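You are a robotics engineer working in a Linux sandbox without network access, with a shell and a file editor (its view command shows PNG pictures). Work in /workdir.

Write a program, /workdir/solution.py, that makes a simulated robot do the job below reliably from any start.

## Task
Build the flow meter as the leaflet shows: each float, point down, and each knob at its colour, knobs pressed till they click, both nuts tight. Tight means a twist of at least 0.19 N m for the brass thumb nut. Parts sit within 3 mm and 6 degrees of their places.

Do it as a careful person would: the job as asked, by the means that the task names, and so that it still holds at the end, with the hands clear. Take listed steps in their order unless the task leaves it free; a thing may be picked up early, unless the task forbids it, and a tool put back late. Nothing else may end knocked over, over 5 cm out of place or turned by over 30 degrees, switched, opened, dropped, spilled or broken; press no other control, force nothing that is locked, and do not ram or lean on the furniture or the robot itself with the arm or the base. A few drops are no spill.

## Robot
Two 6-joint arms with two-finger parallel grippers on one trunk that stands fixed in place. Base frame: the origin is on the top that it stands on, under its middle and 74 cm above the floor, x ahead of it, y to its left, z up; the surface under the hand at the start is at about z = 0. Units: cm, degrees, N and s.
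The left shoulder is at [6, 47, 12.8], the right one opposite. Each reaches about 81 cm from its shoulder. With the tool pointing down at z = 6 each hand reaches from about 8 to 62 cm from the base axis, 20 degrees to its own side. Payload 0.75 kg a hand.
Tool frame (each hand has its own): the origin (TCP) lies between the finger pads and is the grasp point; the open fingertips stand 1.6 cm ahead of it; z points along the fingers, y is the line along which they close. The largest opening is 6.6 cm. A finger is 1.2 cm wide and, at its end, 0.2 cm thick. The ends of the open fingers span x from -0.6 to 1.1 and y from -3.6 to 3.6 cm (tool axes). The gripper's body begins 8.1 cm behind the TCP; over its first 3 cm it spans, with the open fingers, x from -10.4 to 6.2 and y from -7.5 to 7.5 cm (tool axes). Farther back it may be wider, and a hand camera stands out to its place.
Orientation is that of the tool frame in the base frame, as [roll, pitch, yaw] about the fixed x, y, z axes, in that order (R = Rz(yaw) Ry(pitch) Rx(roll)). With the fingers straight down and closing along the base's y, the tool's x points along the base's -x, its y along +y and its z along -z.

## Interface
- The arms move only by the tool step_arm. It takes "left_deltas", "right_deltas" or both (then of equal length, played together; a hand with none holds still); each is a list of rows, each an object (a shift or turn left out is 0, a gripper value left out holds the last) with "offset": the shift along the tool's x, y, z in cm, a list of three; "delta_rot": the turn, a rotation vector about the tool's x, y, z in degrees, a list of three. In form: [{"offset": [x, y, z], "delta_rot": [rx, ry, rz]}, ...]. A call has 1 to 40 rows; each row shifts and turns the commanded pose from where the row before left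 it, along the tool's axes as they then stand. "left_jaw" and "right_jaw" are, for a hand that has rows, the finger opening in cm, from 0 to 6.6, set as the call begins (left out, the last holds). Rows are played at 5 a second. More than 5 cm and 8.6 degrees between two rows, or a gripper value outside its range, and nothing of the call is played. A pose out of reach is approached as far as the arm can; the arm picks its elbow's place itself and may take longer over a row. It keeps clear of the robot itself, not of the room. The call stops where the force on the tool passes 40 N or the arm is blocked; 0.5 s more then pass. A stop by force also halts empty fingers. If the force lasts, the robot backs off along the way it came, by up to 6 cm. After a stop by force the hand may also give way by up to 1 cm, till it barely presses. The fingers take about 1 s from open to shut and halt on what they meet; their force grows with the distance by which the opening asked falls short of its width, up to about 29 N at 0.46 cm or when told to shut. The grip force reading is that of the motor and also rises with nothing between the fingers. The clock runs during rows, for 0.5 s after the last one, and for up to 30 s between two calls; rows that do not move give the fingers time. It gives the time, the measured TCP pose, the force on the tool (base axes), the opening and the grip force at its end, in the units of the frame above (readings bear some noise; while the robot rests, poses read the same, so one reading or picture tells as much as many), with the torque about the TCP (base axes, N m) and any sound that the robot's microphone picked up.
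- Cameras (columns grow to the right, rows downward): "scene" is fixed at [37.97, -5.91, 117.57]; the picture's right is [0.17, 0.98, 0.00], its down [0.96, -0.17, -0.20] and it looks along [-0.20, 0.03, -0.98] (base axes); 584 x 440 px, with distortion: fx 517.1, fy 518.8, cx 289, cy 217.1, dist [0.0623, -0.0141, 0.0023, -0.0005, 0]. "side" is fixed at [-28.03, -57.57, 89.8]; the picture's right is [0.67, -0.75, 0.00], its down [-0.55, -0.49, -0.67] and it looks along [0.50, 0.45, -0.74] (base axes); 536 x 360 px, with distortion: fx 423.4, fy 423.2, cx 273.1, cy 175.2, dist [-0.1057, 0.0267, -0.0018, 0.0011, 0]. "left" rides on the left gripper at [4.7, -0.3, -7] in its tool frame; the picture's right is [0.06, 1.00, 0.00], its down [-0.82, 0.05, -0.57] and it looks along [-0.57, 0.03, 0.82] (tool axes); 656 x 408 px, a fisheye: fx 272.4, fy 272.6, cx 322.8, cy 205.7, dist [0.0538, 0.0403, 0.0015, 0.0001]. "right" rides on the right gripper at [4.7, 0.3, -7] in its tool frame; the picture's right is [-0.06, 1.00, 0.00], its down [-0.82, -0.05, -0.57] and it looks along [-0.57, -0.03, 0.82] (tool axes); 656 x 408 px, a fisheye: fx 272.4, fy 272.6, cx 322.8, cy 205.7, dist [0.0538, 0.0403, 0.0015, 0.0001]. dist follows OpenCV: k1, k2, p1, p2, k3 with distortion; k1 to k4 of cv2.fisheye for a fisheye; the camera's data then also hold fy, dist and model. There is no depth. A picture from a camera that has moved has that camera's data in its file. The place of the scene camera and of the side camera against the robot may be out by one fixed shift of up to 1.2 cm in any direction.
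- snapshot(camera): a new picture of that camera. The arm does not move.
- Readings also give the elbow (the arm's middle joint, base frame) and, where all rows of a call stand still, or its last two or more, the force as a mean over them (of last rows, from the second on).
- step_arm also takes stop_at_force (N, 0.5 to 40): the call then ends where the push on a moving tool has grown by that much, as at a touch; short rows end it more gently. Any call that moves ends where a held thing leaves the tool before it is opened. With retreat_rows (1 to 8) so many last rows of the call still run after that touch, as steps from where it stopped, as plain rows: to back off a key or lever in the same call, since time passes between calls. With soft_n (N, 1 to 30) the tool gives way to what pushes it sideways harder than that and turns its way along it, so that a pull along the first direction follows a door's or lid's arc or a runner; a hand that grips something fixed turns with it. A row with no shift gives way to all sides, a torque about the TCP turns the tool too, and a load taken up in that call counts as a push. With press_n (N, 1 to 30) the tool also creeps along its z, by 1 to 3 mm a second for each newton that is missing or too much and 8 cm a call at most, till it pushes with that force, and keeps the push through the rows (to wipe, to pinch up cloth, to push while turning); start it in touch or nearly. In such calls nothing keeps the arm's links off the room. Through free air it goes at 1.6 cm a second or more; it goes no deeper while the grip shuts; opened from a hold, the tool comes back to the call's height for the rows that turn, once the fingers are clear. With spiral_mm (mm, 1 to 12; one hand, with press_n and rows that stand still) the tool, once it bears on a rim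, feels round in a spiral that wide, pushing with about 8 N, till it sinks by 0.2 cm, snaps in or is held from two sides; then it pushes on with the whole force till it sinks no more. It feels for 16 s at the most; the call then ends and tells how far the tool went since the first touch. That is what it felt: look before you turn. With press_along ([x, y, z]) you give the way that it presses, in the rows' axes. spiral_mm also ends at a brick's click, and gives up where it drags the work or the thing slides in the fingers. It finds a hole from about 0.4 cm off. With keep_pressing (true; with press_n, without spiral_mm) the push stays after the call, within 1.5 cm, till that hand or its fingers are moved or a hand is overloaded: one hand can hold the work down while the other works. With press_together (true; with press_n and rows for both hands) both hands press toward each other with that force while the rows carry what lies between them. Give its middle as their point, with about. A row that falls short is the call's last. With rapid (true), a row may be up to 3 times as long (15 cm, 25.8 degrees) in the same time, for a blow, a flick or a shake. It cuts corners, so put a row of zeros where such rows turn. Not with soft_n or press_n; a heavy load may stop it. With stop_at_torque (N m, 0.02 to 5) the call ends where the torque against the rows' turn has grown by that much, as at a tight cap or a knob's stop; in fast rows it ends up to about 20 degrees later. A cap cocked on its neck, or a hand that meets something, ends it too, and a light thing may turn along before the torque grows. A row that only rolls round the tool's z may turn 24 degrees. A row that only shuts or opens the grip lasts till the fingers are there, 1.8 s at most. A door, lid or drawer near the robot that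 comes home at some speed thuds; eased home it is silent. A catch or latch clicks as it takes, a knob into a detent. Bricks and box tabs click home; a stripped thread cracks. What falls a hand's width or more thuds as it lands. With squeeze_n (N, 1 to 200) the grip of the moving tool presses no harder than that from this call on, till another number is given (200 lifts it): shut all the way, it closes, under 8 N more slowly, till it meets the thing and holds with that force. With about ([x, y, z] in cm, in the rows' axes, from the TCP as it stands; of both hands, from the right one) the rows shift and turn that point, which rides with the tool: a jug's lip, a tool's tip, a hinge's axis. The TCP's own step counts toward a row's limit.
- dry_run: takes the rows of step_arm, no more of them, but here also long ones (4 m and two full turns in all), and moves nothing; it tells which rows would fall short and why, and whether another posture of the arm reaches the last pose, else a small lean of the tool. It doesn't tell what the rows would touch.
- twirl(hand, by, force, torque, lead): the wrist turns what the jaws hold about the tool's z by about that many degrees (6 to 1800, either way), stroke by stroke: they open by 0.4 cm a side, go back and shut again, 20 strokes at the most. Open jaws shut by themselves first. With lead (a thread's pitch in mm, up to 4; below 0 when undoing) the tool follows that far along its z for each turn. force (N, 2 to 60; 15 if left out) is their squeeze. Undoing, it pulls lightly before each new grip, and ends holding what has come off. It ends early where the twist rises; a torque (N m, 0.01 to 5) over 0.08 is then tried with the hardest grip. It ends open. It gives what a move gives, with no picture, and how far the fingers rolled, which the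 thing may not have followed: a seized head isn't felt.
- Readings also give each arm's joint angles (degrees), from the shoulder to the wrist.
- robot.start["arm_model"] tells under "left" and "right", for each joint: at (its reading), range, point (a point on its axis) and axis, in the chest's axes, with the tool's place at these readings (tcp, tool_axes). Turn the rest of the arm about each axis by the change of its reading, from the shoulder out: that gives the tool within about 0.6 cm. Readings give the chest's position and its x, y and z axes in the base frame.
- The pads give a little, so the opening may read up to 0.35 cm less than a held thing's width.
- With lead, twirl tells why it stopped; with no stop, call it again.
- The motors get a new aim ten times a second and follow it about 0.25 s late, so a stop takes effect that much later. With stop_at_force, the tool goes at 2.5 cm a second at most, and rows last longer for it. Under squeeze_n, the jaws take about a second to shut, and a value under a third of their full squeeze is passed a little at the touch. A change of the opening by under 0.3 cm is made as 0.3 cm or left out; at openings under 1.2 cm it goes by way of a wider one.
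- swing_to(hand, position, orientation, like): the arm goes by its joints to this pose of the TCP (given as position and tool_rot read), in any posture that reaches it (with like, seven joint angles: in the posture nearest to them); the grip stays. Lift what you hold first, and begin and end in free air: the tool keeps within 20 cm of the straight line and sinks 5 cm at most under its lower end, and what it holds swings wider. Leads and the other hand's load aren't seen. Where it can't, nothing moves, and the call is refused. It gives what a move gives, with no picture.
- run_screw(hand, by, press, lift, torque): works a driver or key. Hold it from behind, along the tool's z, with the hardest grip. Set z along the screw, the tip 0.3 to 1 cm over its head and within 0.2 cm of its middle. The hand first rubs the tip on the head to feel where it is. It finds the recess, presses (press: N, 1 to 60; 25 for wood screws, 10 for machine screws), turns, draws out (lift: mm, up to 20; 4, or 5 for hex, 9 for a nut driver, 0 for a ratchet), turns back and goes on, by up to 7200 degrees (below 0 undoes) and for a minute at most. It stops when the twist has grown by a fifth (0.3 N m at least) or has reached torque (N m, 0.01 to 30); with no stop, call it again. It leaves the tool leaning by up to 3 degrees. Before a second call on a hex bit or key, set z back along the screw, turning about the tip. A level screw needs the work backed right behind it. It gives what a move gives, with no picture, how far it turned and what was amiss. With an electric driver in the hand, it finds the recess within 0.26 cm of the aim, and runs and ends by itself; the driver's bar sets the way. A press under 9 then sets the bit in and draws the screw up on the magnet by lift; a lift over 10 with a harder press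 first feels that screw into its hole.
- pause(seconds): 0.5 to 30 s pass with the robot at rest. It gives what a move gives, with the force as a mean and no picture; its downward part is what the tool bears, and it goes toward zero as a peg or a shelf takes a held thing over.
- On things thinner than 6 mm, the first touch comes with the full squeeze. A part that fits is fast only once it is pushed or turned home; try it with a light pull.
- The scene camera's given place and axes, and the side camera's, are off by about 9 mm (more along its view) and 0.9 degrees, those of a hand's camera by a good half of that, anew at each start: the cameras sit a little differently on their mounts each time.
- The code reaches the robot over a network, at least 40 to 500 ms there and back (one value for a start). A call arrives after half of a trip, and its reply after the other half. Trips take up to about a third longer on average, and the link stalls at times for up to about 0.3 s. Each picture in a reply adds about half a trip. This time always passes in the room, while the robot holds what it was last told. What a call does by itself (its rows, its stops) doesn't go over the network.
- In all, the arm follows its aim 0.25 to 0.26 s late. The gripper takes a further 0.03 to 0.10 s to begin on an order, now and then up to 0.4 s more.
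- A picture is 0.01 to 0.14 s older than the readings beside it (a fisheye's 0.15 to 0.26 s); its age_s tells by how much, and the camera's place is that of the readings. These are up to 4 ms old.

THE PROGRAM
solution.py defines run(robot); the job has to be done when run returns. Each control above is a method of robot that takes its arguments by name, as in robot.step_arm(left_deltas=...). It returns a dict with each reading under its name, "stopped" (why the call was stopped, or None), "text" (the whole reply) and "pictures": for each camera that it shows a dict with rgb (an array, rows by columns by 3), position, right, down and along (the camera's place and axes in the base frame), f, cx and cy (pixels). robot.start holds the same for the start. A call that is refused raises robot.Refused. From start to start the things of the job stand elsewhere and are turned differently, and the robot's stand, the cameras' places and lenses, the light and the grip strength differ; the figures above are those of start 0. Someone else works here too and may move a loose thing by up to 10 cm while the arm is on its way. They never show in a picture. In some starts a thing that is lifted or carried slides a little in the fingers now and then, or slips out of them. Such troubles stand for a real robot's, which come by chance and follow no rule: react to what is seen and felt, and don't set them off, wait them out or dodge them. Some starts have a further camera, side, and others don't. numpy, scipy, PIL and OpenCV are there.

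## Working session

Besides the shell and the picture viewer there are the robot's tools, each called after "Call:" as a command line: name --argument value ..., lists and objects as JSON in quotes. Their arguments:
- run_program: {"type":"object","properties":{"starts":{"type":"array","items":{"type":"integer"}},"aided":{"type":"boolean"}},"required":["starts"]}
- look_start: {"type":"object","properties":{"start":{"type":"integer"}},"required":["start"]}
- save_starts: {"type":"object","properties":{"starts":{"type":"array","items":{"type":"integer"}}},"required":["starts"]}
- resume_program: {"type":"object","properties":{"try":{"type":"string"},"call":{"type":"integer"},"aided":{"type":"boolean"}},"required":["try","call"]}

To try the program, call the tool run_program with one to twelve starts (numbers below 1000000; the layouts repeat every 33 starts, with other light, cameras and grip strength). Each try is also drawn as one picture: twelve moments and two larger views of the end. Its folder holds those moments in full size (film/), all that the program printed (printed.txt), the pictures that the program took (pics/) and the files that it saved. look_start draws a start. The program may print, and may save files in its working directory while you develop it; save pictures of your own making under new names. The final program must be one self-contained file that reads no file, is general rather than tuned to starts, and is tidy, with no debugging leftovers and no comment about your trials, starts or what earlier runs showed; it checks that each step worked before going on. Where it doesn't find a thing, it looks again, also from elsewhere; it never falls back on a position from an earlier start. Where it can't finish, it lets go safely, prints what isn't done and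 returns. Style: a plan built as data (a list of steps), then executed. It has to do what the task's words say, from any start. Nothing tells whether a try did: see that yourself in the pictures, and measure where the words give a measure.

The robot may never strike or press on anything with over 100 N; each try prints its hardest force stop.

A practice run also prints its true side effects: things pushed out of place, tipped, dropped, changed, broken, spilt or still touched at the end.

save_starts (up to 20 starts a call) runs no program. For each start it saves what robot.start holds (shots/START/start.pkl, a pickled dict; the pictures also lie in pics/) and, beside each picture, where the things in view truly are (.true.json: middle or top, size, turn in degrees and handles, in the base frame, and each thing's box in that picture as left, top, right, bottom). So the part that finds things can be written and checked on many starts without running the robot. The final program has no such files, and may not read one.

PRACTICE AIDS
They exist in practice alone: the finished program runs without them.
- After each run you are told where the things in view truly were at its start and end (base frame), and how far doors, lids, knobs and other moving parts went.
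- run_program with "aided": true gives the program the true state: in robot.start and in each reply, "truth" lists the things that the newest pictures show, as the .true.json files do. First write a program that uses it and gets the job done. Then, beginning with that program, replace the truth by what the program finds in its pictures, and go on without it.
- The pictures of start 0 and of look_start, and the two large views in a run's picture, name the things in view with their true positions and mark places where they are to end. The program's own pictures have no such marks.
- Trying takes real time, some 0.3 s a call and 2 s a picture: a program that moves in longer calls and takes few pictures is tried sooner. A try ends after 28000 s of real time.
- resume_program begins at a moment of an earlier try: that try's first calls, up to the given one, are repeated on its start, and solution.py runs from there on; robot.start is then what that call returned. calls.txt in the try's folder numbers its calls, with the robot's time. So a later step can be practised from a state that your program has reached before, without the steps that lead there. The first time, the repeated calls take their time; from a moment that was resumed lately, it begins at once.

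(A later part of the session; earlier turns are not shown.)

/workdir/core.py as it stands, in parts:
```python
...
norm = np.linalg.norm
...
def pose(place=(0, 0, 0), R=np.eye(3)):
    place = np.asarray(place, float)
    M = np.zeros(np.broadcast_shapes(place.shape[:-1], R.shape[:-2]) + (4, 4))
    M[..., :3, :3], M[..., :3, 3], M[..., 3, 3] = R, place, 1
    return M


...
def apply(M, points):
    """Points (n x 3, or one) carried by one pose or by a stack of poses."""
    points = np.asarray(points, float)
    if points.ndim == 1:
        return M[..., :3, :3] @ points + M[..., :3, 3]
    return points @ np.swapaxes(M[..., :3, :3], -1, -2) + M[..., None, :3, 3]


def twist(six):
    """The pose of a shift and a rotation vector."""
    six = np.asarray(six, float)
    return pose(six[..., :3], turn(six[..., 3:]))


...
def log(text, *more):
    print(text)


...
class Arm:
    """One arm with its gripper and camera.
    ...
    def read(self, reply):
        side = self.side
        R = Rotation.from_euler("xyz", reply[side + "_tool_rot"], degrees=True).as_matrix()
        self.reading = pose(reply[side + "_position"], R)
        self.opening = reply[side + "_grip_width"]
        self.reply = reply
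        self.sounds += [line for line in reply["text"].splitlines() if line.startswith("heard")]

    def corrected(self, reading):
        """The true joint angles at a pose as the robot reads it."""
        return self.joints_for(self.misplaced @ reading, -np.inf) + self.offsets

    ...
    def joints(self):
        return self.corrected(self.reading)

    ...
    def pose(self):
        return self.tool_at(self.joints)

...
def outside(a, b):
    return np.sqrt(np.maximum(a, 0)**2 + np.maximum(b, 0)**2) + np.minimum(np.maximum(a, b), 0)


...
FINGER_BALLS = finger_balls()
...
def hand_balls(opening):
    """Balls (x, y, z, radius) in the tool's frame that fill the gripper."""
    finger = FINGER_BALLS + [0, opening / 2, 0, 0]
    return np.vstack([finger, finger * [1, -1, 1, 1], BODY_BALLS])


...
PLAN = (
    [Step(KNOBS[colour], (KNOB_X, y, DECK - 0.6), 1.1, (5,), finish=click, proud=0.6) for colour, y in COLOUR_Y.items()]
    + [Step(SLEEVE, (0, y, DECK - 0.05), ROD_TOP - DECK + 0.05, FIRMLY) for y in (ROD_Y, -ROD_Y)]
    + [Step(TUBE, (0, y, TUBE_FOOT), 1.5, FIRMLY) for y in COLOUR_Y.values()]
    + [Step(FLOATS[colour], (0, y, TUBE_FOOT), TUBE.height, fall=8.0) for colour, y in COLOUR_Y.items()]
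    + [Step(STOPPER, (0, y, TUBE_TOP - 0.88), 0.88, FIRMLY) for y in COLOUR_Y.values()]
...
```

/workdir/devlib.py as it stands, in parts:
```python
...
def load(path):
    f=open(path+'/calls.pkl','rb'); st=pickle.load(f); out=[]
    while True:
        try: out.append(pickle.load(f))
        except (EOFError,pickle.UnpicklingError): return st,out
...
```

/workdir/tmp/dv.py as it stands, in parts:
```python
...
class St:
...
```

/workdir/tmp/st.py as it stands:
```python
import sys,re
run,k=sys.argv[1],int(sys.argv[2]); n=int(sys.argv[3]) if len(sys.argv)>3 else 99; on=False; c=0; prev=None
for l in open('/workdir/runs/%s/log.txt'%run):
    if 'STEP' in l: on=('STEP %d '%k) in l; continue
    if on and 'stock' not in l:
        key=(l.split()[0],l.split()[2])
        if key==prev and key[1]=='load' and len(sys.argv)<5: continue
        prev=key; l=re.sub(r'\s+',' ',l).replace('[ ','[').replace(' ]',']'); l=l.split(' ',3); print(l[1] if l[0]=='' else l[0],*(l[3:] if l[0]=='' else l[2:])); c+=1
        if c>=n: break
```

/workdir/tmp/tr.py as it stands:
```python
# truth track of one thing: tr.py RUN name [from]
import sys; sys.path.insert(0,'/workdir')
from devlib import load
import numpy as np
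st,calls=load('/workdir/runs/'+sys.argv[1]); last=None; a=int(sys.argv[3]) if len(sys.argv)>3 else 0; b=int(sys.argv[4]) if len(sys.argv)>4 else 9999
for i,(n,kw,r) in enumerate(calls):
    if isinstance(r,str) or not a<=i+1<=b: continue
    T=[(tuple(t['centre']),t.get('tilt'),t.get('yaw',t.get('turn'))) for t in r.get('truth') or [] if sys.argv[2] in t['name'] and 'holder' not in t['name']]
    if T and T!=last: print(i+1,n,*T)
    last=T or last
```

```bash
cd /workdir && python3 tmp/st.py 033_start80 6 75 | cut -c1-170; python3 tmp/st.py 033_start80 5 22 | cut -c1-170
```

```text
374 tube left cost 0.7 final True lean 0 0 at [39.17 23.63 5.01] opening 3.4 
377 rack 0.95/49 [0. -0. -0.01 0. -0. 0.52] 
377 tube 0.54/76 [0.04 0.02 -0. -0.14 0.57 0.52] 
382 rack 0.97/45 [0.02 -0.01 -0.02 0. -0. 0.57] 
382 tube 0.60/85 [0.08 0.04 -0.01 0.29 -0.02 0.57] 
383 grip off [0.08 -0.06 0.15 0.33 0.01 0.5] width 1.88 force 33.3 
386 load 0.58/86 [-0.03 0.01 -0.03 0.27 -0.11 -0.01] w 1.88 | err [-0.09 -0.09 -0.03] tilt 1/1 
389 load 0.66/97 [0.03 0.01 -0.02 0.43 -0.21 -0.] w 1.88 | err [0.07 -0.12 -0.05] tilt 0/0 
389 meter 0.90/148 [0.05 -0.04 -0. 0.09 0.01 0.05] 
392 load 0.68/100 [0.02 0. -0.02 0.07 -0.1 0.] w 1.88 | err [0.12 -0.16 -0.07] tilt 1/1 
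392 meter 0.90/141 [0.06 -0.05 -0. 0.11 -0.01 0.03] 
401 settled [-0.03 0.15 1.52 -0.11 0.16] F [2.8, -3.3, 0.1] 1.88 
403 plunged [0.2 0.24 1.28 0.14 -0.83] F [2.0, -7.0, 10.8] 1.88 
406 load 0.64/94 [0.01 0. -0.03 -0.2 0.47 0.] w 1.88 | err [0.06 -0.19 -0.06] tilt 1/1 
411 settled [-0.05 0.02 1.81 -0.18 -0.1] F [2.3, -3.9, 1.6] 1.88 
413 plunged [0.05 0.05 1.18 0.03 -0.18] F [0.3, -0.8, 0.9] 1.88 
416 load 0.66/97 [0.02 -0. -0.02 -0.1 -0.1 0.] w 1.88 | err [0.11 -0.17 -0.01] tilt 0/0 
424 settled [-0.05 -0.05 1.82 -0.2 -0.01] F [1.2, -2.8, 1.3] 1.88 
426 plunged [0.14 -0.01 1.16 0.02 -0.41] F [0.3, -0.5, 4.2] 1.88 
427 spiral [0.3 -0.02 -0.23 -0.07 -1.03] F [-5.5, 7.8, 9.7] 1.88 ['the left tool went since the first touch: [0.02, 0.04, -0.15]'] 
428 push 5 [1.09 -0.06 -0.25 -0.21 -3.25] F [-0.8, -1.1, 22.9] 1.88 
429 push 12 [1.54 -0.11 -1.06 -0.45 -4.35] F [-0.7, -1.2, 26.5] 1.91 
430 push 16 [1.72 -0.14 -1.86 -0.52 -4.96] F [-3.1, 2.6, 27.1] 1.91 
433 load 0.34/41 [-0.11 0.01 -0.08 -0.01 0.68 0.] w 1.88 | err [0.63 -1.02 -1.93] tilt 5/7 
433 TROUBLE tube: the tube does not come to rest on its seat 
440 load 0.48/72 [0.01 -0. -0.01 0.04 -0.64 -0.] w 1.88 | err [0.41 -0.7 -2.97] tilt 1/10 
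440 meter 0.91/145 [0.05 -0.07 -0.02 0.06 0.01 -0.04] 
443 load 0.46/70 [-0.03 -0.07 -0.03 0.27 2.63 -0.01] w 1.88 | err [0.23 -0.62 -2.96] tilt 3/10 
446 load 0.45/67 [-0.01 0.01 -0.01 0.07 1.17 0.] w 1.88 | err [0.29 -0.59 -2.84] tilt 2/8 
446 meter 0.89/143 [0.05 -0.03 -0.01 0.14 -0.03 -0.05] 
449 load 0.43/65 [0. -0.01 -0.01 0.03 0.79 -0.] w 1.88 | err [0.23 -0.62 -2.92] tilt 1/8 
449 meter 0.89/136 [0.04 -0.05 -0.02 0.1 -0.02 0.] 
458 settled [0.14 -0.14 1.18 -0.1 -0.35] F [-0.2, 0.3, 1.0] 1.88 
459 plunged [0.21 -0.07 0.08 0.01 -0.56] F [0.2, -1.9, 2.1] 1.88 
460 push 5 [0.08 -0.15 -1.53 -0.09 -0.06] F [0.4, 2.0, 3.0] 1.88 
461 push 12 [0.52 -0.2 -1.6 -0.16 -0.97] F [1.6, -1.4, 18.8] 1.88 
462 push 16 [1.11 -0.17 -1.71 -0.23 -2.08] F [2.2, -1.3, 21.3] 1.88 
465 load 0.37/45 [0.11 -0.04 0.03 0.09 -0.13 0.] w 1.88 | err [0.35 -0.94 -3.07] tilt 3/17 
465 TROUBLE tube: the tube does not come to rest on its seat 
472 load 0.42/64 [0. 0.03 0.01 -0.04 1.9 0.] w 1.88 | err [0.26 -0.69 -3.02] tilt 2/21 
472 meter 0.90/144 [0.03 -0.04 -0.01 0.12 -0.02 -0.] 
475 load 0.39/58 [-0.06 0.04 -0.07 -0.08 2.69 0.] w 1.88 | err [0.33 -0.67 -3.03] tilt 2/20 
475 meter 0.90/137 [0.06 -0.06 -0.05 0.09 -0.03 -0.] 
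484 settled [-0.04 0.15 1.08 0.08 -0.15] F [-1.8, 4.7, -0.9] 1.88 
485 plunged [0.42 0.07 0.41 0.12 -0.94] F [2.1, -2.8, 2.0] 1.88 
486 push 5 [0.4 -0.02 -1.03 0.04 -0.85] F [0.7, -1.1, 1.2] 1.88 
487 push 12 [0.82 -0.08 -1.83 -0.13 -1.45] F [2.3, -3.7, 15.2] 1.88 
488 push 16 [0.23 -0.14 -4.63 -0.18 0.74] F [-0.6, 3.4, 3.6] 1.88 
491 load 0.28/23 [-0.04 0.02 -0.01 0. 0.08 0.] w 1.85 | err [0.56 -1.17 -3.81] tilt 1/79 
491 TROUBLE tube: the tube does not come to rest on its seat 
498 load 0.32/46 [-0.2 -0.07 -0.05 0.15 -3.93 -0.01] w 1.85 | err [0.79 -1.84 -3.74] tilt 4/77 
501 load 0.31/46 [-0.05 0.02 -0.02 -0.1 -0.43 -0.] w 1.85 | err [0.69 -1.55 -3.74] tilt 1/77 
509 down [0.49 -0.24 -0.81 -0.77 -1.31] F [1.0, -0.5, 1.7] 1.85 
513 tube left cost 0.7 final True lean 0 0 at [37.26 28.79 5.01] opening 3.4 
516 rack 0.93/67 [-0.04 0.21 0. -0.01 0. 0.71] 
516 tube 0.53/75 [-0.11 0.13 0.01 0.25 0.52 0.71] 
536 rack 0.89/57 [-0.01 0.15 -0. -0.01 -0. 0.72] 
536 tube 0.55/78 [-0.05 0.11 -0.01 0.69 1.18 0.72] 
537 grip off [-0.9 0.39 0.1 1.18 3.08 0.72] width 1.88 force 33.2 
540 load 0.59/88 [-0.03 0.03 -0.01 -0.46 -1.04 0.02] w 1.88 | err [-0.08 0.01 -0.1] tilt 1/1 
543 load 0.62/92 [0.02 0.01 -0.02 -0.23 -0.04 -0.] w 1.88 | err [0.08 -0.14 -0.15] tilt 2/2 
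543 meter 0.90/140 [0.05 -0.04 -0.03 0.09 -0.01 -0.03] 
546 load 0.59/89 [0.02 -0.01 -0.02 -0.09 -0.16 -0.] w 1.88 | err [0.05 -0.14 -0.13] tilt 1/1 
546 meter 0.90/135 [0.04 -0.05 -0.02 0.05 -0. -0.06] 
555 settled [0.03 0.1 0.75 0.11 0.03] F [-2.6, 2.2, 0.0] 1.85 
556 plunged [0.09 0.06 -0.1 0.02 -0.18] F [3.5, -7.5, 1.3] 1.88 
557 push 5 [0.5 0.04 -0.16 -0.04 -1.48] F [1.2, -1.7, 17.0] 1.88 
558 push 12 [0.95 0.05 -0.18 -0.01 -2.38] F [-0.5, 0.2, 22.0] 1.88 
559 push 16 [1.13 0.02 -0.29 0.01 -2.78] F [-5.3, 9.0, 22.5] 1.85 
560 release [1.2 0.06 -0.27 0.12 -3.08] F [-4.6, 9.3, 8.2] 1.85 
564 seat 0.57/81 [0.03 -0.02 0.04 -0.01 -0.07 0.] | err [0.06 -0.08 0.06] tilt 0/0 
332 tube left cost 0.7 final True lean 0 0 at [35.34 33.95 5.01] opening 3.4 
335 rack 0.92/76 [0.06 -0.04 -0.01 -0. -0. 0.] 
335 tube 0.53/75 [0.09 0.01 -0.01 0.26 0.38 0.] 
343 rack 0.86/67 [0.08 -0.08 -0.03 0.02 -0.01 0.] 
343 tube 0.59/84 [0.13 0.01 -0.02 0.02 -0. 0.] 
344 grip off [0.14 0.08 0.03 0.15 0.04 0.15] width 1.88 force 33.3 
347 load 0.62/90 [0.01 0.02 -0.04 -0.09 -0.12 -0.] w 1.88 | err [-0.14 -0.06 -0.02] tilt 1/1 
350 load 0.64/94 [0.02 0.01 -0.02 -0.06 -0.02 -0.] w 1.88 | err [0.05 -0.19 -0.1] tilt 1/1 
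350 meter 0.92/142 [0.07 -0.04 -0. 0.09 -0.01 0.03] 
353 load 0.62/90 [0.01 0. -0.02 -0.01 -0.11 -0.] w 1.88 | err [0.04 -0.17 -0.09] tilt 1/1 
353 meter 0.91/135 [0.07 -0.05 -0.01 0.12 -0.06 -0.03] 
362 settled [-0.05 -0.02 1.71 0.08 0.02] F [-1.4, 1.3, 0.0] 1.88 
364 plunged [0.09 -0.04 0.91 -0.02 -0.31] F [1.1, -2.0, 1.9] 1.88 
366 push 5 [0.03 -0.01 -0.09 -0.02 -0.12] F [0.3, -1.1, 2.3] 1.88 
367 push 12 [0.14 -0.03 -0.11 -0.01 -0.42] F [2.3, -3.9, 15.4] 1.88 
368 push 16 [0.22 -0.04 -0.13 -0.1 -0.73] F [1.0, -3.0, 21.1] 1.88 
369 release [0.2 0.01 -0.1 -0.02 -0.54] F [-1.7, 2.7, 1.6] 1.88 
373 seat 0.53/75 [0. -0.02 -0.02 0.34 -0.08 -0.] | err [0.02 -0.11 0.03] tilt 0/0 
```

```bash
cd /workdir && cat > tmp/jj.py <<'E'
# command minus measured joints for calls a..b: jj.py RUN side a b
from ds import *
run,side,a,b=sys.argv[1],sys.argv[2],int(sys.argv[3]),int(sys.argv[4])
st,calls=load('runs/'+run); arm=Arm(St(st),side); cmd=arm.reading
for i,(n,kw,r) in enumerate(calls[:b]):
    if isinstance(r,str) or n in('snapshot','dry_run'): continue
    q0=arm.joints; c0=arm.corrected(cmd); arm.read(r)
    for row in kw.get(side+'_deltas',[]): cmd=cmd@twist(row['offset']+row['delta_rot'])
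    if r.get('stopped') or 'out of reach' in r['text']: cmd=arm.reading
    if i+1>=a: print(i+1,n[:4],len(kw.get(side+'_deltas',[])),'z %.2f'%arm.pose[2,3],'dcmd',(arm.corrected(cmd)-c0)[1:5],'dq',(arm.joints-q0)[1:5],'lag',arm.corrected(cmd)-arm.joints,'F',r[side+'_contact_force'])
print(arm.joints)
E
python3 tmp/jj.py 033_start80 left 393 430
```

```text
393 step 2 z 12.53 dcmd [ 1.17  0.68 -0.44 -0.68] dq [ 0.02  0.54 -0.4  -0.71] lag [-0.11  0.27  0.3  -0.05  0.14  0.29] F [-1.6, 2.3, 0.3]
394 step 3 z 12.28 dcmd [0.3  0.06 0.05 0.05] dq [ 0.17  0.15 -0.16  0.14] lag [ 0.09  0.41  0.21  0.16  0.05 -0.36] F [1.1, -1.8, 2.8]
395 step 3 z 11.91 dcmd [ 0.16 -0.08 -0.06 -0.  ] dq [ 0.49 -0.19  0.14  0.53] lag [ 0.21  0.07  0.32 -0.04 -0.48 -0.23] F [-4.3, 8.7, -1.9]
396 step 3 z 11.67 dcmd [-0.14  0.05 -0.15 -0.32] dq [ 0.08  0.31 -0.46 -0.93] lag [ 0.27 -0.14  0.05  0.27  0.14 -0.26] F [2.9, -6.5, 1.6]
397 step 3 z 12.23 dcmd [-0.2  -0.11  0.13  0.22] dq [-0.52 -0.15  0.08  0.86] lag [ 0.31  0.17  0.09  0.32 -0.51 -0.43] F [-3.6, 7.1, -2.0]
398 step 3 z 12.38 dcmd [ 0.12 -0.05  0.08 -0.27] dq [ 0.08 -0.38  0.29 -0.66] lag [ 0.38  0.21  0.42  0.1  -0.12 -0.25] F [1.1, -2.3, 0.4]
399 step 3 z 12.24 dcmd [ 0.09  0.17 -0.1   0.12] dq [ 0.32 -0.35 -0.17  0.81] lag [ 0.43 -0.02  0.93  0.17 -0.8  -0.27] F [-2.5, 3.9, -0.3]
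400 step 3 z 12.20 dcmd [-0.13  0.42  0.01 -0.39] dq [-0.07  0.22  0.04 -0.66] lag [ 0.46 -0.08  1.13  0.15 -0.53 -0.34] F [1.4, -2.8, 2.0]
401 step 3 z 11.85 dcmd [-0.1   0.29 -0.01  0.01] dq [-0.    0.65 -0.14 -0.16] lag [ 0.21 -0.18  0.76  0.27 -0.37 -0.35] F [2.8, -3.3, 0.1]
402 step 3 z 11.64 dcmd [-0.74  1.68  0.04 -1.74] dq [-0.47  1.27  0.26 -1.48] lag [-0.31 -0.45  1.17  0.05 -0.63 -0.13] F [3.7, -6.8, 6.7]
403 step 3 z 11.64 dcmd [ 0.64  0.11 -0.03 -0.07] dq [-0.28  0.51  0.02 -0.53] lag [ 0.13  0.47  0.76 -0.   -0.17 -0.15] F [2.0, -7.0, 10.8]
404 step 2 z 12.79 dcmd [ 0.05 -3.63 -0.19  3.36] dq [ 0.24 -2.66 -0.08  3.32] lag [-0.29  0.28 -0.21 -0.11 -0.13  0.09] F [-4.8, 9.6, -2.2]
405 paus 0 z 12.80 dcmd [0. 0. 0. 0.] dq [ 0.12 -0.23 -0.01  0.22] lag [-0.28  0.17  0.02 -0.11 -0.34  0.09] F [-4.7, 9.1, -1.5]
407 step 3 z 11.98 dcmd [-0.52  2.64  0.06 -2.33] dq [-0.08  1.72 -0.27 -2.18] lag [ 0.21 -0.27  0.94  0.22 -0.49 -0.06] F [1.8, -3.8, 2.1]
408 step 3 z 11.87 dcmd [-0.07  0.04 -0.   -0.03] dq [ 0.05  0.13  0.02 -0.26] lag [ 0.19 -0.39  0.85  0.2  -0.26  0.09] F [0.3, -2.4, 1.9]
409 step 3 z 11.88 dcmd [-0.12 -0.   -0.01  0.12] dq [-0.15  0.25  0.09  0.11] lag [ 0.19 -0.37  0.6   0.11 -0.26  0.17] F [2.0, -4.9, 1.8]
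410 step 3 z 12.00 dcmd [-0.01 -0.19 -0.07  0.05] dq [-0.42  0.53 -0.08 -0.43] lag [ 0.11  0.04 -0.12  0.12  0.22  0.1 ] F [-0.4, 0.3, -0.6]
411 step 3 z 12.13 dcmd [ 0.22 -0.47 -0.01  0.32] dq [ 0.09 -0.42 -0.2   0.31] lag [ 0.03  0.17 -0.17  0.31  0.23  0.02] F [2.3, -3.9, 1.6]
412 step 4 z 11.71 dcmd [ 0.24  1.57  0.1  -1.75] dq [ 0.12  0.61  0.13 -1.01] lag [-0.32  0.29  0.79  0.28 -0.51 -0.3 ] F [-0.4, -1.2, 1.1]
413 step 3 z 11.50 dcmd [ 0.04 -0.31 -0.21  0.36] dq [ 0.07  0.27  0.09 -0.13] lag [-0.08  0.27  0.2  -0.02 -0.02 -0.11] F [0.3, -0.8, 0.9]
414 step 2 z 12.62 dcmd [-0.12 -3.12  0.05  2.9 ] dq [-0.01 -2.15  0.05  2.76] lag [-0.21  0.15 -0.78 -0.01  0.12  0.06] F [-3.3, 7.4, -3.3]
415 paus 0 z 12.64 dcmd [0. 0. 0. 0.] dq [-0.05  0.05  0.01 -0.1 ] lag [-0.2   0.2  -0.83 -0.02  0.22  0.08] F [-2.7, 6.6, -2.2]
417 step 3 z 12.65 dcmd [ 0.18  1.37  0.06 -1.18] dq [ 0.22 -0.4  -0.06 -0.44] lag [ 0.12  0.16  0.94  0.11 -0.52 -0.04] F [-0.6, 0.1, 0.7]
418 step 3 z 12.22 dcmd [ 0.05  0.61 -0.09 -0.42] dq [ 0.03  0.76 -0.11 -0.59] lag [ 0.18  0.18  0.78  0.12 -0.35  0.08] F [-1.1, 0.8, 0.9]
419 step 3 z 12.12 dcmd [ 0.01  0.16 -0.01 -0.07] dq [-0.07  0.3  -0.12 -0.04] lag [ 0.23  0.25  0.65  0.23 -0.38  0.13] F [1.4, -2.7, 2.1]
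420 step 3 z 12.02 dcmd [ 0.08 -0.04  0.05 -0.04] dq [ 0.14 -0.06  0.08  0.12] lag [ 0.25  0.19  0.68  0.2  -0.55  0.05] F [-1.7, 2.5, -0.3]
421 step 3 z 11.77 dcmd [ 0.01 -0.05 -0.   -0.09] dq [ 0.17  0.18  0.03 -0.64] lag [0.19 0.02 0.46 0.16 0.01 0.16] F [1.1, -1.0, 1.9]
422 step 3 z 11.81 dcmd [-0.14 -0.07 -0.01  0.26] dq [-0.1   0.09  0.26  0.53] lag [ 0.2  -0.02  0.29 -0.11 -0.26  0.24] F [0.7, -1.9, 1.5]
423 step 3 z 11.84 dcmd [-0.05 -0.18 -0.17 -0.03] dq [ 0.04 -0.14 -0.39 -0.03] lag [ 0.15 -0.11  0.25  0.11 -0.26  0.34] F [-0.1, 0.3, 0.2]
424 step 3 z 12.11 dcmd [-0.08 -0.08  0.06 -0.02] dq [-0.29  0.01 -0.1  -0.05] lag [ 0.13  0.1   0.16  0.26 -0.23  0.03] F [1.2, -2.8, 1.3]
425 step 4 z 11.50 dcmd [ 0.16  1.73  0.13 -1.87] dq [ 0.06  1.09  0.23 -1.53] lag [-0.11  0.2   0.79  0.16 -0.57 -0.53] F [1.3, -2.2, 3.2]
426 step 3 z 11.46 dcmd [ 0.16 -0.14 -0.14  0.06] dq [-0.03  0.14  0.   -0.1 ] lag [-0.04  0.4   0.52  0.01 -0.41 -0.07] F [0.3, -0.5, 4.2]
427 step 1 z 10.08 dcmd [0. 0. 0. 0.] dq [-0.25  3.11 -0.07 -3.49] lag [-0.07  0.64 -2.59  0.08  3.08 -0.39] F [-5.5, 7.8, 9.7]
428 step 3 z 10.10 dcmd [ 0.02  3.52 -0.1  -3.66] dq [-0.77  1.46 -0.05 -2.91] lag [-0.08  1.43 -0.53  0.03  2.33 -0.16] F [-0.8, -1.1, 22.9]
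429 step 3 z 9.29 dcmd [ 0.08  2.   -0.16 -2.54] dq [-0.05  1.73 -0.2  -2.79] lag [-0.15  1.56 -0.26  0.08  2.58  0.05] F [-0.7, -1.2, 26.5]
430 step 3 z 8.50 dcmd [ 0.44  2.06 -0.12 -2.37] dq [-0.02  1.62 -0.05 -2.2 ] lag [-0.1   2.02  0.19 -0.    2.41 -0.08] F [-3.1, 2.6, 27.1]
[-63.34  37.98  60.61   3.31  73.41  -4.25]
```

```bash
cd /workdir && cat > tmp/q4.py <<'E'
from ds import *
import re,collections
from multiprocessing import Pool
def one(run):
    st,calls=load('runs/'+run); out=[]; k=None; cur=None
    for l in open(f'runs/{run}/log.txt'):
        w=l.split()
        if w[2]=='STEP': k=int(w[3]); continue
        if k is None or k>15 or k<3: continue
        if w[2] in('plunged','push','release'):
            n=int(w[0]); r=calls[n-1][2]; nm=PLAN[k].shape.name.split()[-1]
            if nm in('float','plate'): continue
            T=[t for t in r.get('truth') or [] if nm in t['name'] and 'holder' not in t['name']]
            side=[s for s in('left','right') if r[s+'_grip_width']<6 and r[s+'_gripper_force']>10]
            if not T or not side: continue
            p=np.array(r[side[0]+'_position']); t=min(T,key=lambda t:norm((p-t['centre'])[:2]))
            out.append((nm,w[2]+(w[3] if w[2]=='push' else ''),t['centre'][2],t.get('tilt',0),r[side[0]+'_contact_force'][2]))
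    return out
with Pool(2) as p: R=sum(p.map(one,[os.path.basename(f) for f in sorted(glob.glob('runs/033_*'))]) if (os:=__import__('os')) else [],[])
D=collections.defaultdict(list)
for nm,w,z,t,f in R: D[nm,w].append((z,t,f))
for k in sorted(D): a=np.array(D[k]); print(k,len(a),'z',np.percentile(a[:,0],[0,10,50,90,100]),'tilt',np.percentile(a[:,1],[50,90,100]),'F',np.percentile(a[:,2],[10,50,90]))
E
python3 tmp/q4.py; python3 tmp/st.py 033_start96 11 40 | cut -c1-190 | grep -B30 -A12 TROUBLE | head -60; grep -n TROUBLE runs/033_start96/log.txt | cut -c1-100
```

```text
('bar', 'plunged') 14 z [14.3  15.   15.15 15.7  15.7 ] tilt [0. 2. 2.] F [-0.07  0.7   7.37]
('bar', 'push5') 10 z [12.7  12.7  12.7  12.71 12.8 ] tilt [0. 1. 1.] F [ 3.33  8.55 14.13]
('bar', 'push8') 10 z [12.7 12.7 12.7 12.8 12.8] tilt [0. 1. 1.] F [ 8.99 10.75 17.04]
('bar', 'release') 10 z [12.7 12.7 12.7 12.8 12.8] tilt [0.  1.1 2. ] F [-2.04  0.25  5.58]
('sleeve', 'plunged') 24 z [18.3 18.4 18.5 18.7 18.7] tilt [0. 1. 1.] F [1.9  2.75 3.74]
('sleeve', 'push12') 24 z [7.7 7.7 7.7 7.7 8.1] tilt [0.  0.7 1. ] F [ 7.58 13.95 16.72]
('sleeve', 'push16') 24 z [7.7 7.7 7.7 7.7 7.7] tilt [0. 0. 1.] F [14.73 16.85 19.17]
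('sleeve', 'push5') 24 z [7.7  7.7  7.7  8.24 8.4 ] tilt [0. 1. 1.] F [1.83 3.7  9.76]
('sleeve', 'release') 24 z [7.7 7.7 7.7 7.7 7.7] tilt [0. 0. 1.] F [-0.54  1.3   3.47]
('stopper', 'plunged') 34 z [12.4 12.4 12.5 12.7 13.2] tilt [ 0.   1.7 18. ] F [1.16 2.05 3.3 ]
('stopper', 'push12') 34 z [12.4 12.4 12.4 12.4 12.4] tilt [1. 3. 6.] F [13.86 16.5  22.41]
('stopper', 'push16') 33 z [12.4 12.4 12.4 12.4 12.4] tilt [1. 5. 6.] F [16.22 20.1  24.64]
('stopper', 'push5') 34 z [12.4 12.4 12.4 12.4 12.7] tilt [ 0.  1. 20.] F [ 4.95  9.55 13.1 ]
('stopper', 'release') 32 z [12.4 12.4 12.4 12.4 12.5] tilt [0.5 4.9 5. ] F [-0.51  1.75  5.93]
('tube', 'plunged') 40 z [ 6.5   7.3   7.5   7.71 10.  ] tilt [ 1.  1. 20.] F [1.19 1.9  2.61]
('tube', 'push12') 38 z [6.5 6.5 6.5 6.5 7.9] tilt [ 0.   2.6 27. ] F [14.27 16.1  18.59]
('tube', 'push16') 38 z [5.5 6.5 6.5 6.5 7.8] tilt [ 0.   2.9 73. ] F [16.85 20.25 21.95]
('tube', 'push5') 38 z [6.5 6.5 6.5 6.6 8.5] tilt [ 1.  1. 20.] F [1.14 4.6  9.39]
('tube', 'release') 35 z [6.5 6.5 6.5 6.5 6.6] tilt [0. 1. 5.] F [-1.3  1.3  3.8]
299: 590   963 TROUBLE stopper: the stopper does not come to rest on its seat
310: 605   983 TROUBLE stopper: the right arm stopped: stopped in row 3 (right hand): the held thing
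```

```bash
cd /workdir && python3 tmp/st.py 033_start96 13 40 | cut -c1-190; python3 tmp/tr.py 033_start96 stopper 560 615 | awk '{print $1,$2,$(NF-4),$(NF-3),$(NF-2),$(NF-1)}' | head -40
```

```text
560 stopper right cost 13.4 final True lean 47 60 at [12.7 -22.53 0.99] opening 3.7 
563 stopper 0.81/66 [-0.03 0.03 0.09 -0.27 0.78 -0.06] | err [0.21 0.07 0.07] tilt 108/106 
567 stopper 0.76/59 [0.03 -0.02 0.01 -0.01 -0.52 -0.] | err [0.22 0.05 0.05] tilt 107/106 
568 grip off [-0.05 -0.02 0.04 0.23 -0.71 -0.12] width 2.16 force 27.4 
571 load 0.76/58 [0.03 0.01 0.02 -0.01 -0.06 -0.04] w 2.16 | err [0.14 -0. 0.01] tilt 108/107 
574 load 0.61/45 [-0.03 0. -0. -0.03 0.39 0.] w 2.16 | err [-0.02 -0.05 0.13] tilt 1/2 
574 meter 0.00/0 [-31.76 -0.34 -0.01 0. 0. -0.23] 
577 load 0.63/46 [-0.01 -0. 0. 0.04 -0.19 -0.] w 2.16 | err [0.08 0.05 0.16] tilt 0/2 
577 meter 0.00/0 [-31.76 -0.34 -0.01 0. 0. -0.23] 
583 settled [-0.03 0.01 1.05 -0.03 -0.12] F [1.0, -0.6, 1.0] 2.16 
584 plunged [-0.06 0.18 0.38 0.32 0.03] F [-0.2, 2.0, 1.6] 2.16 
585 push 5 [-0.15 -0.05 0.1 0.91 1.67] F [0.3, -2.6, 13.1] 2.16 
586 push 12 [-0.87 -0.36 -0.07 3.08 6.7] F [4.5, 1.6, 27.5] 2.16 
587 push 16 [-1.21 -0.26 -0.51 6.29 13.55] F [11.0, 7.8, 29.4] 2.16 
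590 load 0.25/19 [-0.03 0.01 -0.08 0.09 -0.17 -0.02] w 2.13 | err [0.13 0.05 -0.45] tilt 15/5 
590 TROUBLE stopper: the stopper does not come to rest on its seat 
597 load 0.30/22 [0. 0.03 0.01 0.05 -0.07 0.] w 2.13 | err [0.25 -0.02 -0.52] tilt 0/18 
597 meter 0.00/0 [-31.76 -0.34 -0.01 0. 0. -0.23] 
600 load 0.23/17 [0.02 0.03 0.11 0.07 -0.03 0.] w 2.13 | err [0.22 -0.03 -0.6] tilt 0/18 
600 meter 0.00/0 [-31.76 -0.34 -0.01 0. 0. -0.23] 
601 settled [0.01 0.01 1.18 -0.07 -0.11] F [0.2, 1.0, 2.2] 2.13 
602 plunged [0.03 -0.04 0.2 0.13 -0.07] F [-0.6, 1.4, 2.2] 2.13 
603 push 5 [-0.45 -0.31 -0.29 0.43 1.91] F [0.3, -0.6, 13.6] 2.13 
604 push 12 [-1.06 -0.52 -0.74 2.57 7.08] F [5.2, 7.0, 27.0] 2.11 
605 TROUBLE stopper: the right arm stopped: stopped in row 3 (right hand): the held thing left the tool; the commanded pose is now the measured one 
560 dry_run ((12.8, -23.0, 0.9), 106,
569 step_arm ((12.7, -23.0, 5.8), 107,
572 step_arm ((32.1, -4.7, 15.4), 2,
575 step_arm ((32.0, -4.7, 14.1), 2,
576 pause ((32.0, -4.7, 14.1), 2,
578 step_arm ((32.0, -4.7, 13.5), 2,
579 step_arm ((32.0, -4.7, 13.3), 2,
580 step_arm ((32.0, -4.6, 13.3), 2,
581 step_arm ((32.0, -4.6, 13.3), 2,
582 step_arm ((31.9, -4.7, 13.3), 2,
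583 step_arm ((32.0, -4.6, 13.3), 2,
584 step_arm ((32.0, -4.4, 12.7), 2,
585 step_arm ((31.9, -4.7, 12.4), 1,
586 step_arm ((31.1, -4.9, 12.4), 5,
587 step_arm ((31.1, -4.9, 12.4), 6,
588 step_arm ((31.1, -4.9, 12.4), 5,
589 pause ((31.1, -5.0, 12.4), 5,
594 step_arm ((31.1, -4.9, 16.2), 5,
595 step_arm ((31.8, -4.5, 16.6), 18,
596 pause ((31.8, -4.5, 16.5), 18,
598 step_arm ((31.8, -4.5, 15.0), 18,
599 pause ((31.8, -4.5, 14.9), 18,
601 step_arm ((31.8, -4.5, 14.1), 18,
602 step_arm ((31.8, -4.6, 13.2), 18,
603 step_arm ((31.3, -4.7, 12.7), 20,
604 step_arm ((31.0, -5.1, 12.4), 6,
605 step_arm ((32.1, -4.4, 12.4), 1,
606 pause ((32.0, -4.6, 12.4), 0,
```

```bash
cd /workdir && python3 tmp/st.py 033_start95 14 14 | cut -c1-190; python3 tmp/st.py 033_start82 1 40 | cut -c1-150;  grep -h -B3 -A3 TROUBLE runs/033_start81/log.txt | cut -c1-170; python3 tmp/st.py 033_start84 14 50 | cut -c1-170
```

```text
574 backing plate right cost 13.8 final True lean 40 36 at [42.24 -16.12 5.34] opening 1.3 
578 rack 0.97/51 [-0.02 -0.03 -0.01 -0. -0. -0.41] 
578 backing plate 0.93/39 [-0.02 -0.06 -0.01 0.16 -0.14 -0.52] 
584 rack 0.91/73 [-0.05 -0.03 0. 0.01 0. -0.52] 
584 backing plate 0.83/48 [-0.04 -0.07 0. 0.31 0.18 -0.09] 
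585 grip off [-0.07 -0.05 0.03 0.09 0.18 -0.02] width 0.32 force 32.9 
588 TROUBLE backing plate: the backing plate is held awkwardly 
592 TROUBLE backing plate: the backing plate is held awkwardly 
596 TROUBLE backing plate: the backing plate is held awkwardly 
600 TROUBLE backing plate: the backing plate is held awkwardly 
604 TROUBLE backing plate: the backing plate is held awkwardly 
608 TROUBLE backing plate: the backing plate is held awkwardly 
612 TROUBLE backing plate: the backing plate is held awkwardly 
616 TROUBLE backing plate: the backing plate is held awkwardly 
145 yellow knob left cost 1.4 final True lean 15 15 at [18.82 43.07 1.1] opening 3.4 
148 yellow knob 0.83/36 [0.06 -0.03 -0.03 -0. -0.06 0.] | err [0.28 0.05 0.17] tilt 0/0 
149 TROUBLE yellow knob: the left arm stopped: out of reach 
161 yellow knob left cost 2.6 final True lean 23 22 at [18.89 43.06 1.07] opening 3.4 
162 TROUBLE yellow knob: the left arm stopped: out of reach 
164 TROUBLE yellow knob: the left arm stopped: out of reach 
166 TROUBLE yellow knob: the left arm stopped: out of reach 
168 TROUBLE yellow knob: the left arm stopped: out of reach 
170 TROUBLE yellow knob: the left arm stopped: out of reach 
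177 yellow knob left cost 2.6 final True lean 22 22 at [18.89 43.06 1.07] opening 3.4 
180 yellow knob 0.88/39 [0.02 -0.01 -0.02 0.01 -0.03 0.] | err [0.3 0.04 0.15] tilt 0/0 
185 yellow knob 0.69/31 [-0.02 0.02 0.02 0.01 -0.04 0.] | err [0.28 0.06 0.18] tilt 0/0 
186 grip off [0.12 0.02 0.1 0.19 -0.13 0.23] width 1.89 force 33.4 
189 load 0.67/29 [-0. 0.02 -0. -0.01 -0.63 -0.] w 1.89 | err [0.3 0.12 0.22] tilt 0/0 
192 load 0.67/30 [-0.02 0. 0.01 -0. -1.01 0.01] w 1.89 | err [0.08 0.03 0.04] tilt 2/1 
192 meter 0.87/97 [0.04 0.01 -0.02 -0. -0.01 0.08] 
195 load 0.52/17 [0. -0. 0.01 -0. 0.05 0.] w 1.89 | err [0.12 -0.01 0.05] tilt 0/1 
195 meter 0.84/86 [0.04 0.01 -0.01 -0.01 -0.02 0.09] 
200 settled [0.05 0.05 1.31 0.1 0.04] F [0.4, -0.3, 1.6] 1.89 
202 plunged [0.06 0.04 0.34 0.1 -0.07] F [-0.9, -3.1, 1.1] 1.89 
203 push 5 [0.07 0.02 0.01 0.16 -0.68] F [-2.0, -0.7, 7.7] 1.89 
204 release [0.06 0.02 0.01 0.16 -0.68] F [-1.1, 0.1, 3.5] 1.89 
208 seat 0.77/34 [0.03 0.01 0.06 0.01 0.16 0.01] | err [0.08 0.04 -0.03] tilt 0/0 
211 press 6 [-0.05 0.17 1.97] F [0.6, -0.8, 9.2] 0.0 
212 press 16 [-0.07 0.19 1.94] F [0.1, -0.7, 17.9] 0.0 
213 press 22 [-0.12 0.17 1.83] F [0.7, -0.4, 22.7] 0.0 ['heard: snap'] 
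 524   758 STEP 13 real 930
 525   758 stopper right cost 2.2 final True lean 15 15 at [ 17.7  -37.06   2.4 ] opening 3.7
 528   767   stopper 0.95/53 [ 0.05  0.07  0.03 -0.04  0.01  0.  ] | err [-0.12  0.07  0.14] tilt 0/0
 530   770 TROUBLE stopper: the right arm stopped: out of reach
 537   774 stopper right cost 2.7 final True lean 15 15 at [ 17.79 -37.09   2.44] opening 3.7
 540   782   stopper 0.96/41 [0.04 0.07 0.02 0.01 0.   0.  ] | err [-0.1   0.16  0.16] tilt 0/0
 545   787   stopper 0.94/47 [ 0.03 -0.   -0.01  0.15 -0.09 -0.  ] | err [-0.07  0.16  0.14] tilt 0/0
598 backing plate right cost 5.8 final True lean 28 24 at [38.02 -18.92 5.33] opening 1.8 
601 rack 0.96/76 [-0.03 -0.06 0. 0.01 0. -0.31] 
601 backing plate 0.96/49 [-0.03 -0.08 0. 0.08 0.04 -0.48] 
606 rack 0.90/78 [-0.03 -0.03 -0.01 0.01 0.01 -0.25] 
606 backing plate 0.85/66 [-0.03 -0.04 -0.01 -0.05 0.19 -0.] 
607 grip off [0. 0.04 0.12 0.19 0.19 -0.23] width 0.3 force 28.6 
611 witness 166 [-26.06 28.31 80.31 -46.38 91.61 116.36] ray [11.41 11.38 10.64] 
614 meter 0.87/82 [0.07 -0.12 0.01 -0.1 -0.06 -0.08] 
616 plate 0.81/62 [-0.04 -0.01 0.09 -0.18 0.06 -0.05] | err [0.01 0.03 0.23] tilt 5/5 
619 plate 0.81/77 [-0.04 -0.01 -0.03 -0.06 0.11 -0.11] | err [-0.09 -0.03 0.2] tilt 5/4 
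623 settled [1.68 6.64 3.78] 
626 plate 0.81/67 [0. -0.06 -0.01 -0.16 0.01 0.02] | err [-0.04 0.01 0.14] tilt 4/4 
626 plunged [1.75 6.66 2.74] 
627 drawn [1.86 6.99 3.19] 
628 drawn [1.65 7.61 3.5] 
632 seat 0.43/33 [-0.1 0.43 0.62 4.56 -0.92 -1.86] | err [-0.25 -0.93 0.14] tilt 5/4 
635 seat 0.35/21 [0.03 -0.26 0.27 2.67 0.94 0.03] | err [0.04 -1.47 -0.2] tilt 3/4 
638 seat 0.60/43 [0.04 0.27 0.36 3.77 1.04 -0.58] | err [0.06 -1.03 -0.11] tilt 4/4 
641 seat 0.83/84 [0.23 1.11 0.57 3.28 -0.82 0.75] | err [0.09 -0.15 0.1] tilt 3/4 
641 TROUBLE backing plate: the backing plate does not sit in its place 
647 backing plate left cost 3.0 final True lean 4 12 at [32.94 10.99 7.7] opening 1.8 
650 backing plate 0.91/53 [-0.06 -0.1 -0.01 -0. 0.29 -0.49] | err [0.13 -0.05 0.1] tilt 3/4 
656 backing plate 0.62/36 [0.04 0.02 0. 0.03 -0.22 -0.3] | err [0.11 -0.07 0.1] tilt 3/4 
657 grip off [-0.05 0.16 0.17 0.38 -0.16 -0.33] width 0.3 force 29.3 
662 witness 56 [36.44 36.72 59.65 50.4 81.08 -90.66] ray [11.9 -20.61 14.86] 
665 meter 0.89/98 [-0. -0.01 -0.01 0.09 -0.09 -0.01] 
667 plate 0.83/57 [0.03 -0.22 0.1 -1.2 -0.02 0.3] | err [-0.01 0.01 0.15] tilt 3/4 
670 plate 0.80/62 [-0.01 -0. 0.01 -0.06 -0.04 -0.12] | err [0.03 0.02 0.15] tilt 4/4 
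678 settled [1.74 6.5 3.73] 
681 plate 0.82/57 [0.04 -0.14 -0.06 -0.25 -0.19 -0.1] | err [-0.02 0.11 0.06] tilt 4/4 
681 plunged [1.76 6.87 2.67] 
682 drawn [1.74 7.15 2.51] 
683 drawn [1.61 7.16 2.57] 
684 drawn [1.58 7.24 2.62] 
688 seat 0.86/58 [0.02 0.12 0.04 0.1 0.08 0.18] | err [-0.05 0.13 0.08] tilt 0/0 
```

```bash
cd /workdir && cat > tmp/q5.py <<'E'
from ds import *
for run,side,a,b in (('033_start82','left',144,180),('033_start81','right',525,540)):
  st,calls=load('runs/'+run); arm=Arm(St(st),side)
  for i,(n,kw,r) in enumerate(calls[:b]):
    if isinstance(r,str) or n=='snapshot': continue
    if n=='dry_run':
        if i>=a: print(i+1,'dry',r['text'][:150])
        continue
    arm.read(r)
    if i+1>=a and (side+'_deltas' in kw):
        def d(op):
            balls=hand_balls(op); P=apply(arm.reading,balls[:,:3])-arm.shoulder*[1,1,0]; g=outside(np.hypot(P[:,0],P[:,1])-10.04,P[:,2]-8.22)-balls[:,3]; nf=2*len(FINGER_BALLS)
            return np.array([g[:nf].min(),g[nf:].min()])
        print(i+1,len(kw[side+'_deltas']),arm.reading[:3,3],arm.joints.round(),arm.opening,d(6.6),d(arm.opening),[l[:170] for l in r['text'].splitlines() if 'reach' in l])
E
python3 tmp/q5.py
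```

```text
145 dry every row is in reach
146 31 [18.81 43.01  7.33] [ -8. -25. 147.  -7.  72. -17.] 3.41 [0.78 6.48] [1.26 6.48] []
149 5 [18.73 43.09  6.94] [ -8. -25. 148.  -7.  71. -17.] 3.41 [0.67 6.08] [1.15 6.08] ["left hand out of reach, approached as far as the arm can: row 1 (row 1: the arm would meet the robot's body; short by 0.5 cm and 0.0 degrees)"]
151 1 [18.38 43.17  7.01] [ -7. -25. 148.  -7.  72. -18.] 3.41 [0.32 6.17] [0.8  6.17] []
154 dry left hand would fall short: row 2 (row 2: the arm would meet the robot's body; short by 1.9 cm and 0.0 degrees; no clear posture reaches the last pose
155 dry left hand would fall short: row 1, 2 (row 1: the arm would meet the robot's body; short by 0.0 cm and 4.0 degrees; no clear posture reaches the last p
156 dry left hand would fall short: row 2 (row 2: the arm would meet the robot's body; short by 2.2 cm and 0.0 degrees; no clear posture reaches the last pose
157 dry left hand would fall short: row 1, 2 (row 1: the arm would meet the robot's body; short by 0.1 cm and 18.0 degrees; no clear posture reaches the last 
158 dry left hand would fall short: row 2 (row 2: the arm would meet the robot's body; short by 2.0 cm and 0.0 degrees; no clear posture reaches the last pose
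159 dry left hand would fall short: row 1, 2 (row 1: the arm would meet the robot's body; short by 0.0 cm and 3.0 degrees; another posture of the arm reaches 
160 dry left hand would fall short: row 1, 2 (row 1: the arm would meet the robot's body; short by 0.2 cm and 33.0 degrees; no clear posture reaches the last 
161 dry every row is in reach
162 9 [18.39 43.18  7.08] [ -7. -25. 148.  -7.  72. -18.] 3.41 [0.32 6.24] [0.8  6.24] ["left hand out of reach, approached as far as the arm can: row 1 (row 1: the arm would meet the robot's body; short by 0.8 cm and 2.0 degrees)"]
164 4 [18.32 43.17  7.27] [ -7. -26. 148.  -7.  73. -18.] 3.39 [0.24 6.42] [0.73 6.42] ["left hand out of reach, approached as far as the arm can: row 1 (row 1: the arm would meet the robot's body; short by 0.6 cm and 0.0 degrees)"]
166 4 [18.31 43.13  7.32] [ -7. -26. 148.  -7.  73. -18.] 3.37 [0.23 6.47] [0.73 6.47] ["left hand out of reach, approached as far as the arm can: row 1 (row 1: the arm would meet the robot's body; short by 0.9 cm and 1.0 degrees)"]
168 4 [18.29 43.14  7.41] [ -7. -26. 148.  -7.  73. -18.] 3.37 [0.21 6.56] [0.72 6.56] ["left hand out of reach, approached as far as the arm can: row 1 (row 1: the arm would meet the robot's body; short by 0.8 cm and 0.0 degrees)"]
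170 4 [18.29 43.12  7.46] [ -7. -26. 148.  -7.  73. -18.] 3.37 [0.21 6.62] [0.73 6.62] ["left hand out of reach, approached as far as the arm can: row 1 (row 1: the arm would meet the robot's body; short by 0.9 cm and 1.0 degrees)"]
172 4 [18.13 43.32 10.49] [ -7. -30. 144.  -6.  81. -19.] 3.41 [0.91 9.65] [1.16 9.65] []
175 dry left hand would fall short: row 1, 2 (row 1: the arm would meet the robot's body; short by 2.2 cm and 10.0 degrees; no clear posture reaches the last 
176 dry left hand would fall short: row 1, 2 (row 1: the arm would meet the robot's body; short by 0.6 cm and 11.0 degrees; no clear posture reaches the last 
177 dry every row is in reach
178 8 [18.92 43.63  7.22] [ -9. -17. 143.  -4.  77.  -7.] 3.41 [1.5  6.88] [1.58 6.88] []
526 35 [ 18.46 -36.49   7.79] [ 57. -26. 147. -15.  67. 139.] 3.72 [1.9  6.99] [3.1  6.99] []
529 5 [ 18.35 -36.67   4.38] [ 56. -20. 150. -15.  59. 140.] 3.72 [0.75 4.06] [1.87 4.06] []
530 5 [ 18.35 -36.66   4.34] [ 56. -20. 150. -15.  59. 140.] 3.72 [0.75 4.03] [1.85 4.03] ["right hand out of reach, approached as far as the arm can: row 2 (row 2: the arm would meet the robot's body; short by 0.4 cm and 0.0 degrees)"]
534 5 [ 18.1  -36.9    7.19] [ 56. -25. 147. -14.  67. 139.] 3.72 [1.33 6.55] [2.51 6.55] []
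535 dry right hand would fall short: row 2 (row 2: the arm would meet the robot's body; short by 1.8 cm and 0.0 degrees; no clear posture reaches the last pos
536 dry right hand would fall short: row 2 (row 2: the arm would meet the robot's body; short by 1.6 cm and 0.0 degrees; no clear posture reaches the last pos
537 dry every row is in reach
538 30 [ 18.39 -37.1    6.68] [ 35. -19. 144.   3.  69.  20.] 3.72 [3.49 6.46] [3.81 6.46] []
```

```bash
cd /workdir && cat > tmp/q6.py <<'E'
import glob,re,collections,numpy as np,sys
np.set_printoptions(precision=2,suppress=True,linewidth=200)
D=collections.defaultdict(list)
for f in sorted(sum([glob.glob('runs/%s_*/log.txt'%r) for r in sys.argv[1:]],[])):
    cur=None; best={}; 
    for l in open(f):
        w=l.split()
        if ' cost ' in l: cur=l.split(' cost ')[0].split()[-2]
        if w[2]=='load':
            s,c=w[3].split('/'); m=re.search(r'err \[(.*?)\] tilt (\d+)/(\d+)',l); ok=True
            if m: e=np.array(m.group(1).split(),float); ok=abs(e[2])<.45 and abs(int(m.group(2))-int(m.group(3)))<5
            k=(cur,int(w[0]))
            if k not in best or float(s)>best[k][0]: best[k]=(float(s),ok)
    for (nm,n),(s,ok) in best.items(): D[nm,ok].append((s,f.split('/')[1][9:],n))
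for k in sorted(D):
    a=sorted(D[k]); print(k,len(a),np.percentile([x[0] for x in a],[0,2,10,50,90,100]),[(x[1],x[2]) for x in a[:4]])
E
python3 tmp/q6.py 033
```

```text
('bar', np.False_) 7 [0.06 0.06 0.07 0.09 0.12 0.13] [('74', 665), ('74', 682), ('74', 693), ('74', 679)]
('bar', True) 39 [0.34 0.35 0.44 0.62 0.65 0.68] [('74', 716), ('74', 713), ('74', 724), ('74', 737)]
('float', True) 100 [0.73 0.76 0.8  0.86 0.93 0.95] [('69', 451), ('95', 461), ('69', 448), ('95', 458)]
('knob', True) 122 [0.48 0.56 0.6  0.69 0.78 0.84] [('95', 122), ('75', 199), ('95', 125), ('80', 122)]
('nut', np.False_) 3 [0.75 0.75 0.75 0.75 0.77 0.77] [('81', 799), ('81', 802), ('81', 796)]
('nut', True) 74 [0.67 0.67 0.69 0.73 0.78 0.81] [('74', 892), ('75', 954), ('82', 752), ('82', 755)]
('sleeve', True) 72 [0.51 0.54 0.6  0.72 0.8  0.86] [('77', 324), ('77', 327), ('78', 355), ('74', 287)]
('stopper', False) 3 [0.4  0.4  0.41 0.43 0.44 0.44] [('96', 600), ('96', 590), ('96', 597)]
('stopper', True) 105 [0.5  0.55 0.6  0.69 0.79 0.87] [('96', 503), ('78', 645), ('77', 607), ('77', 610)]
('tube', np.False_) 11 [0.35 0.35 0.37 0.44 0.51 0.51] [('80', 498), ('80', 491), ('80', 501), ('80', 465)]
('tube', True) 110 [0.44 0.46 0.52 0.59 0.63 0.68] [('96', 341), ('96', 306), ('96', 344), ('96', 309)]
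```

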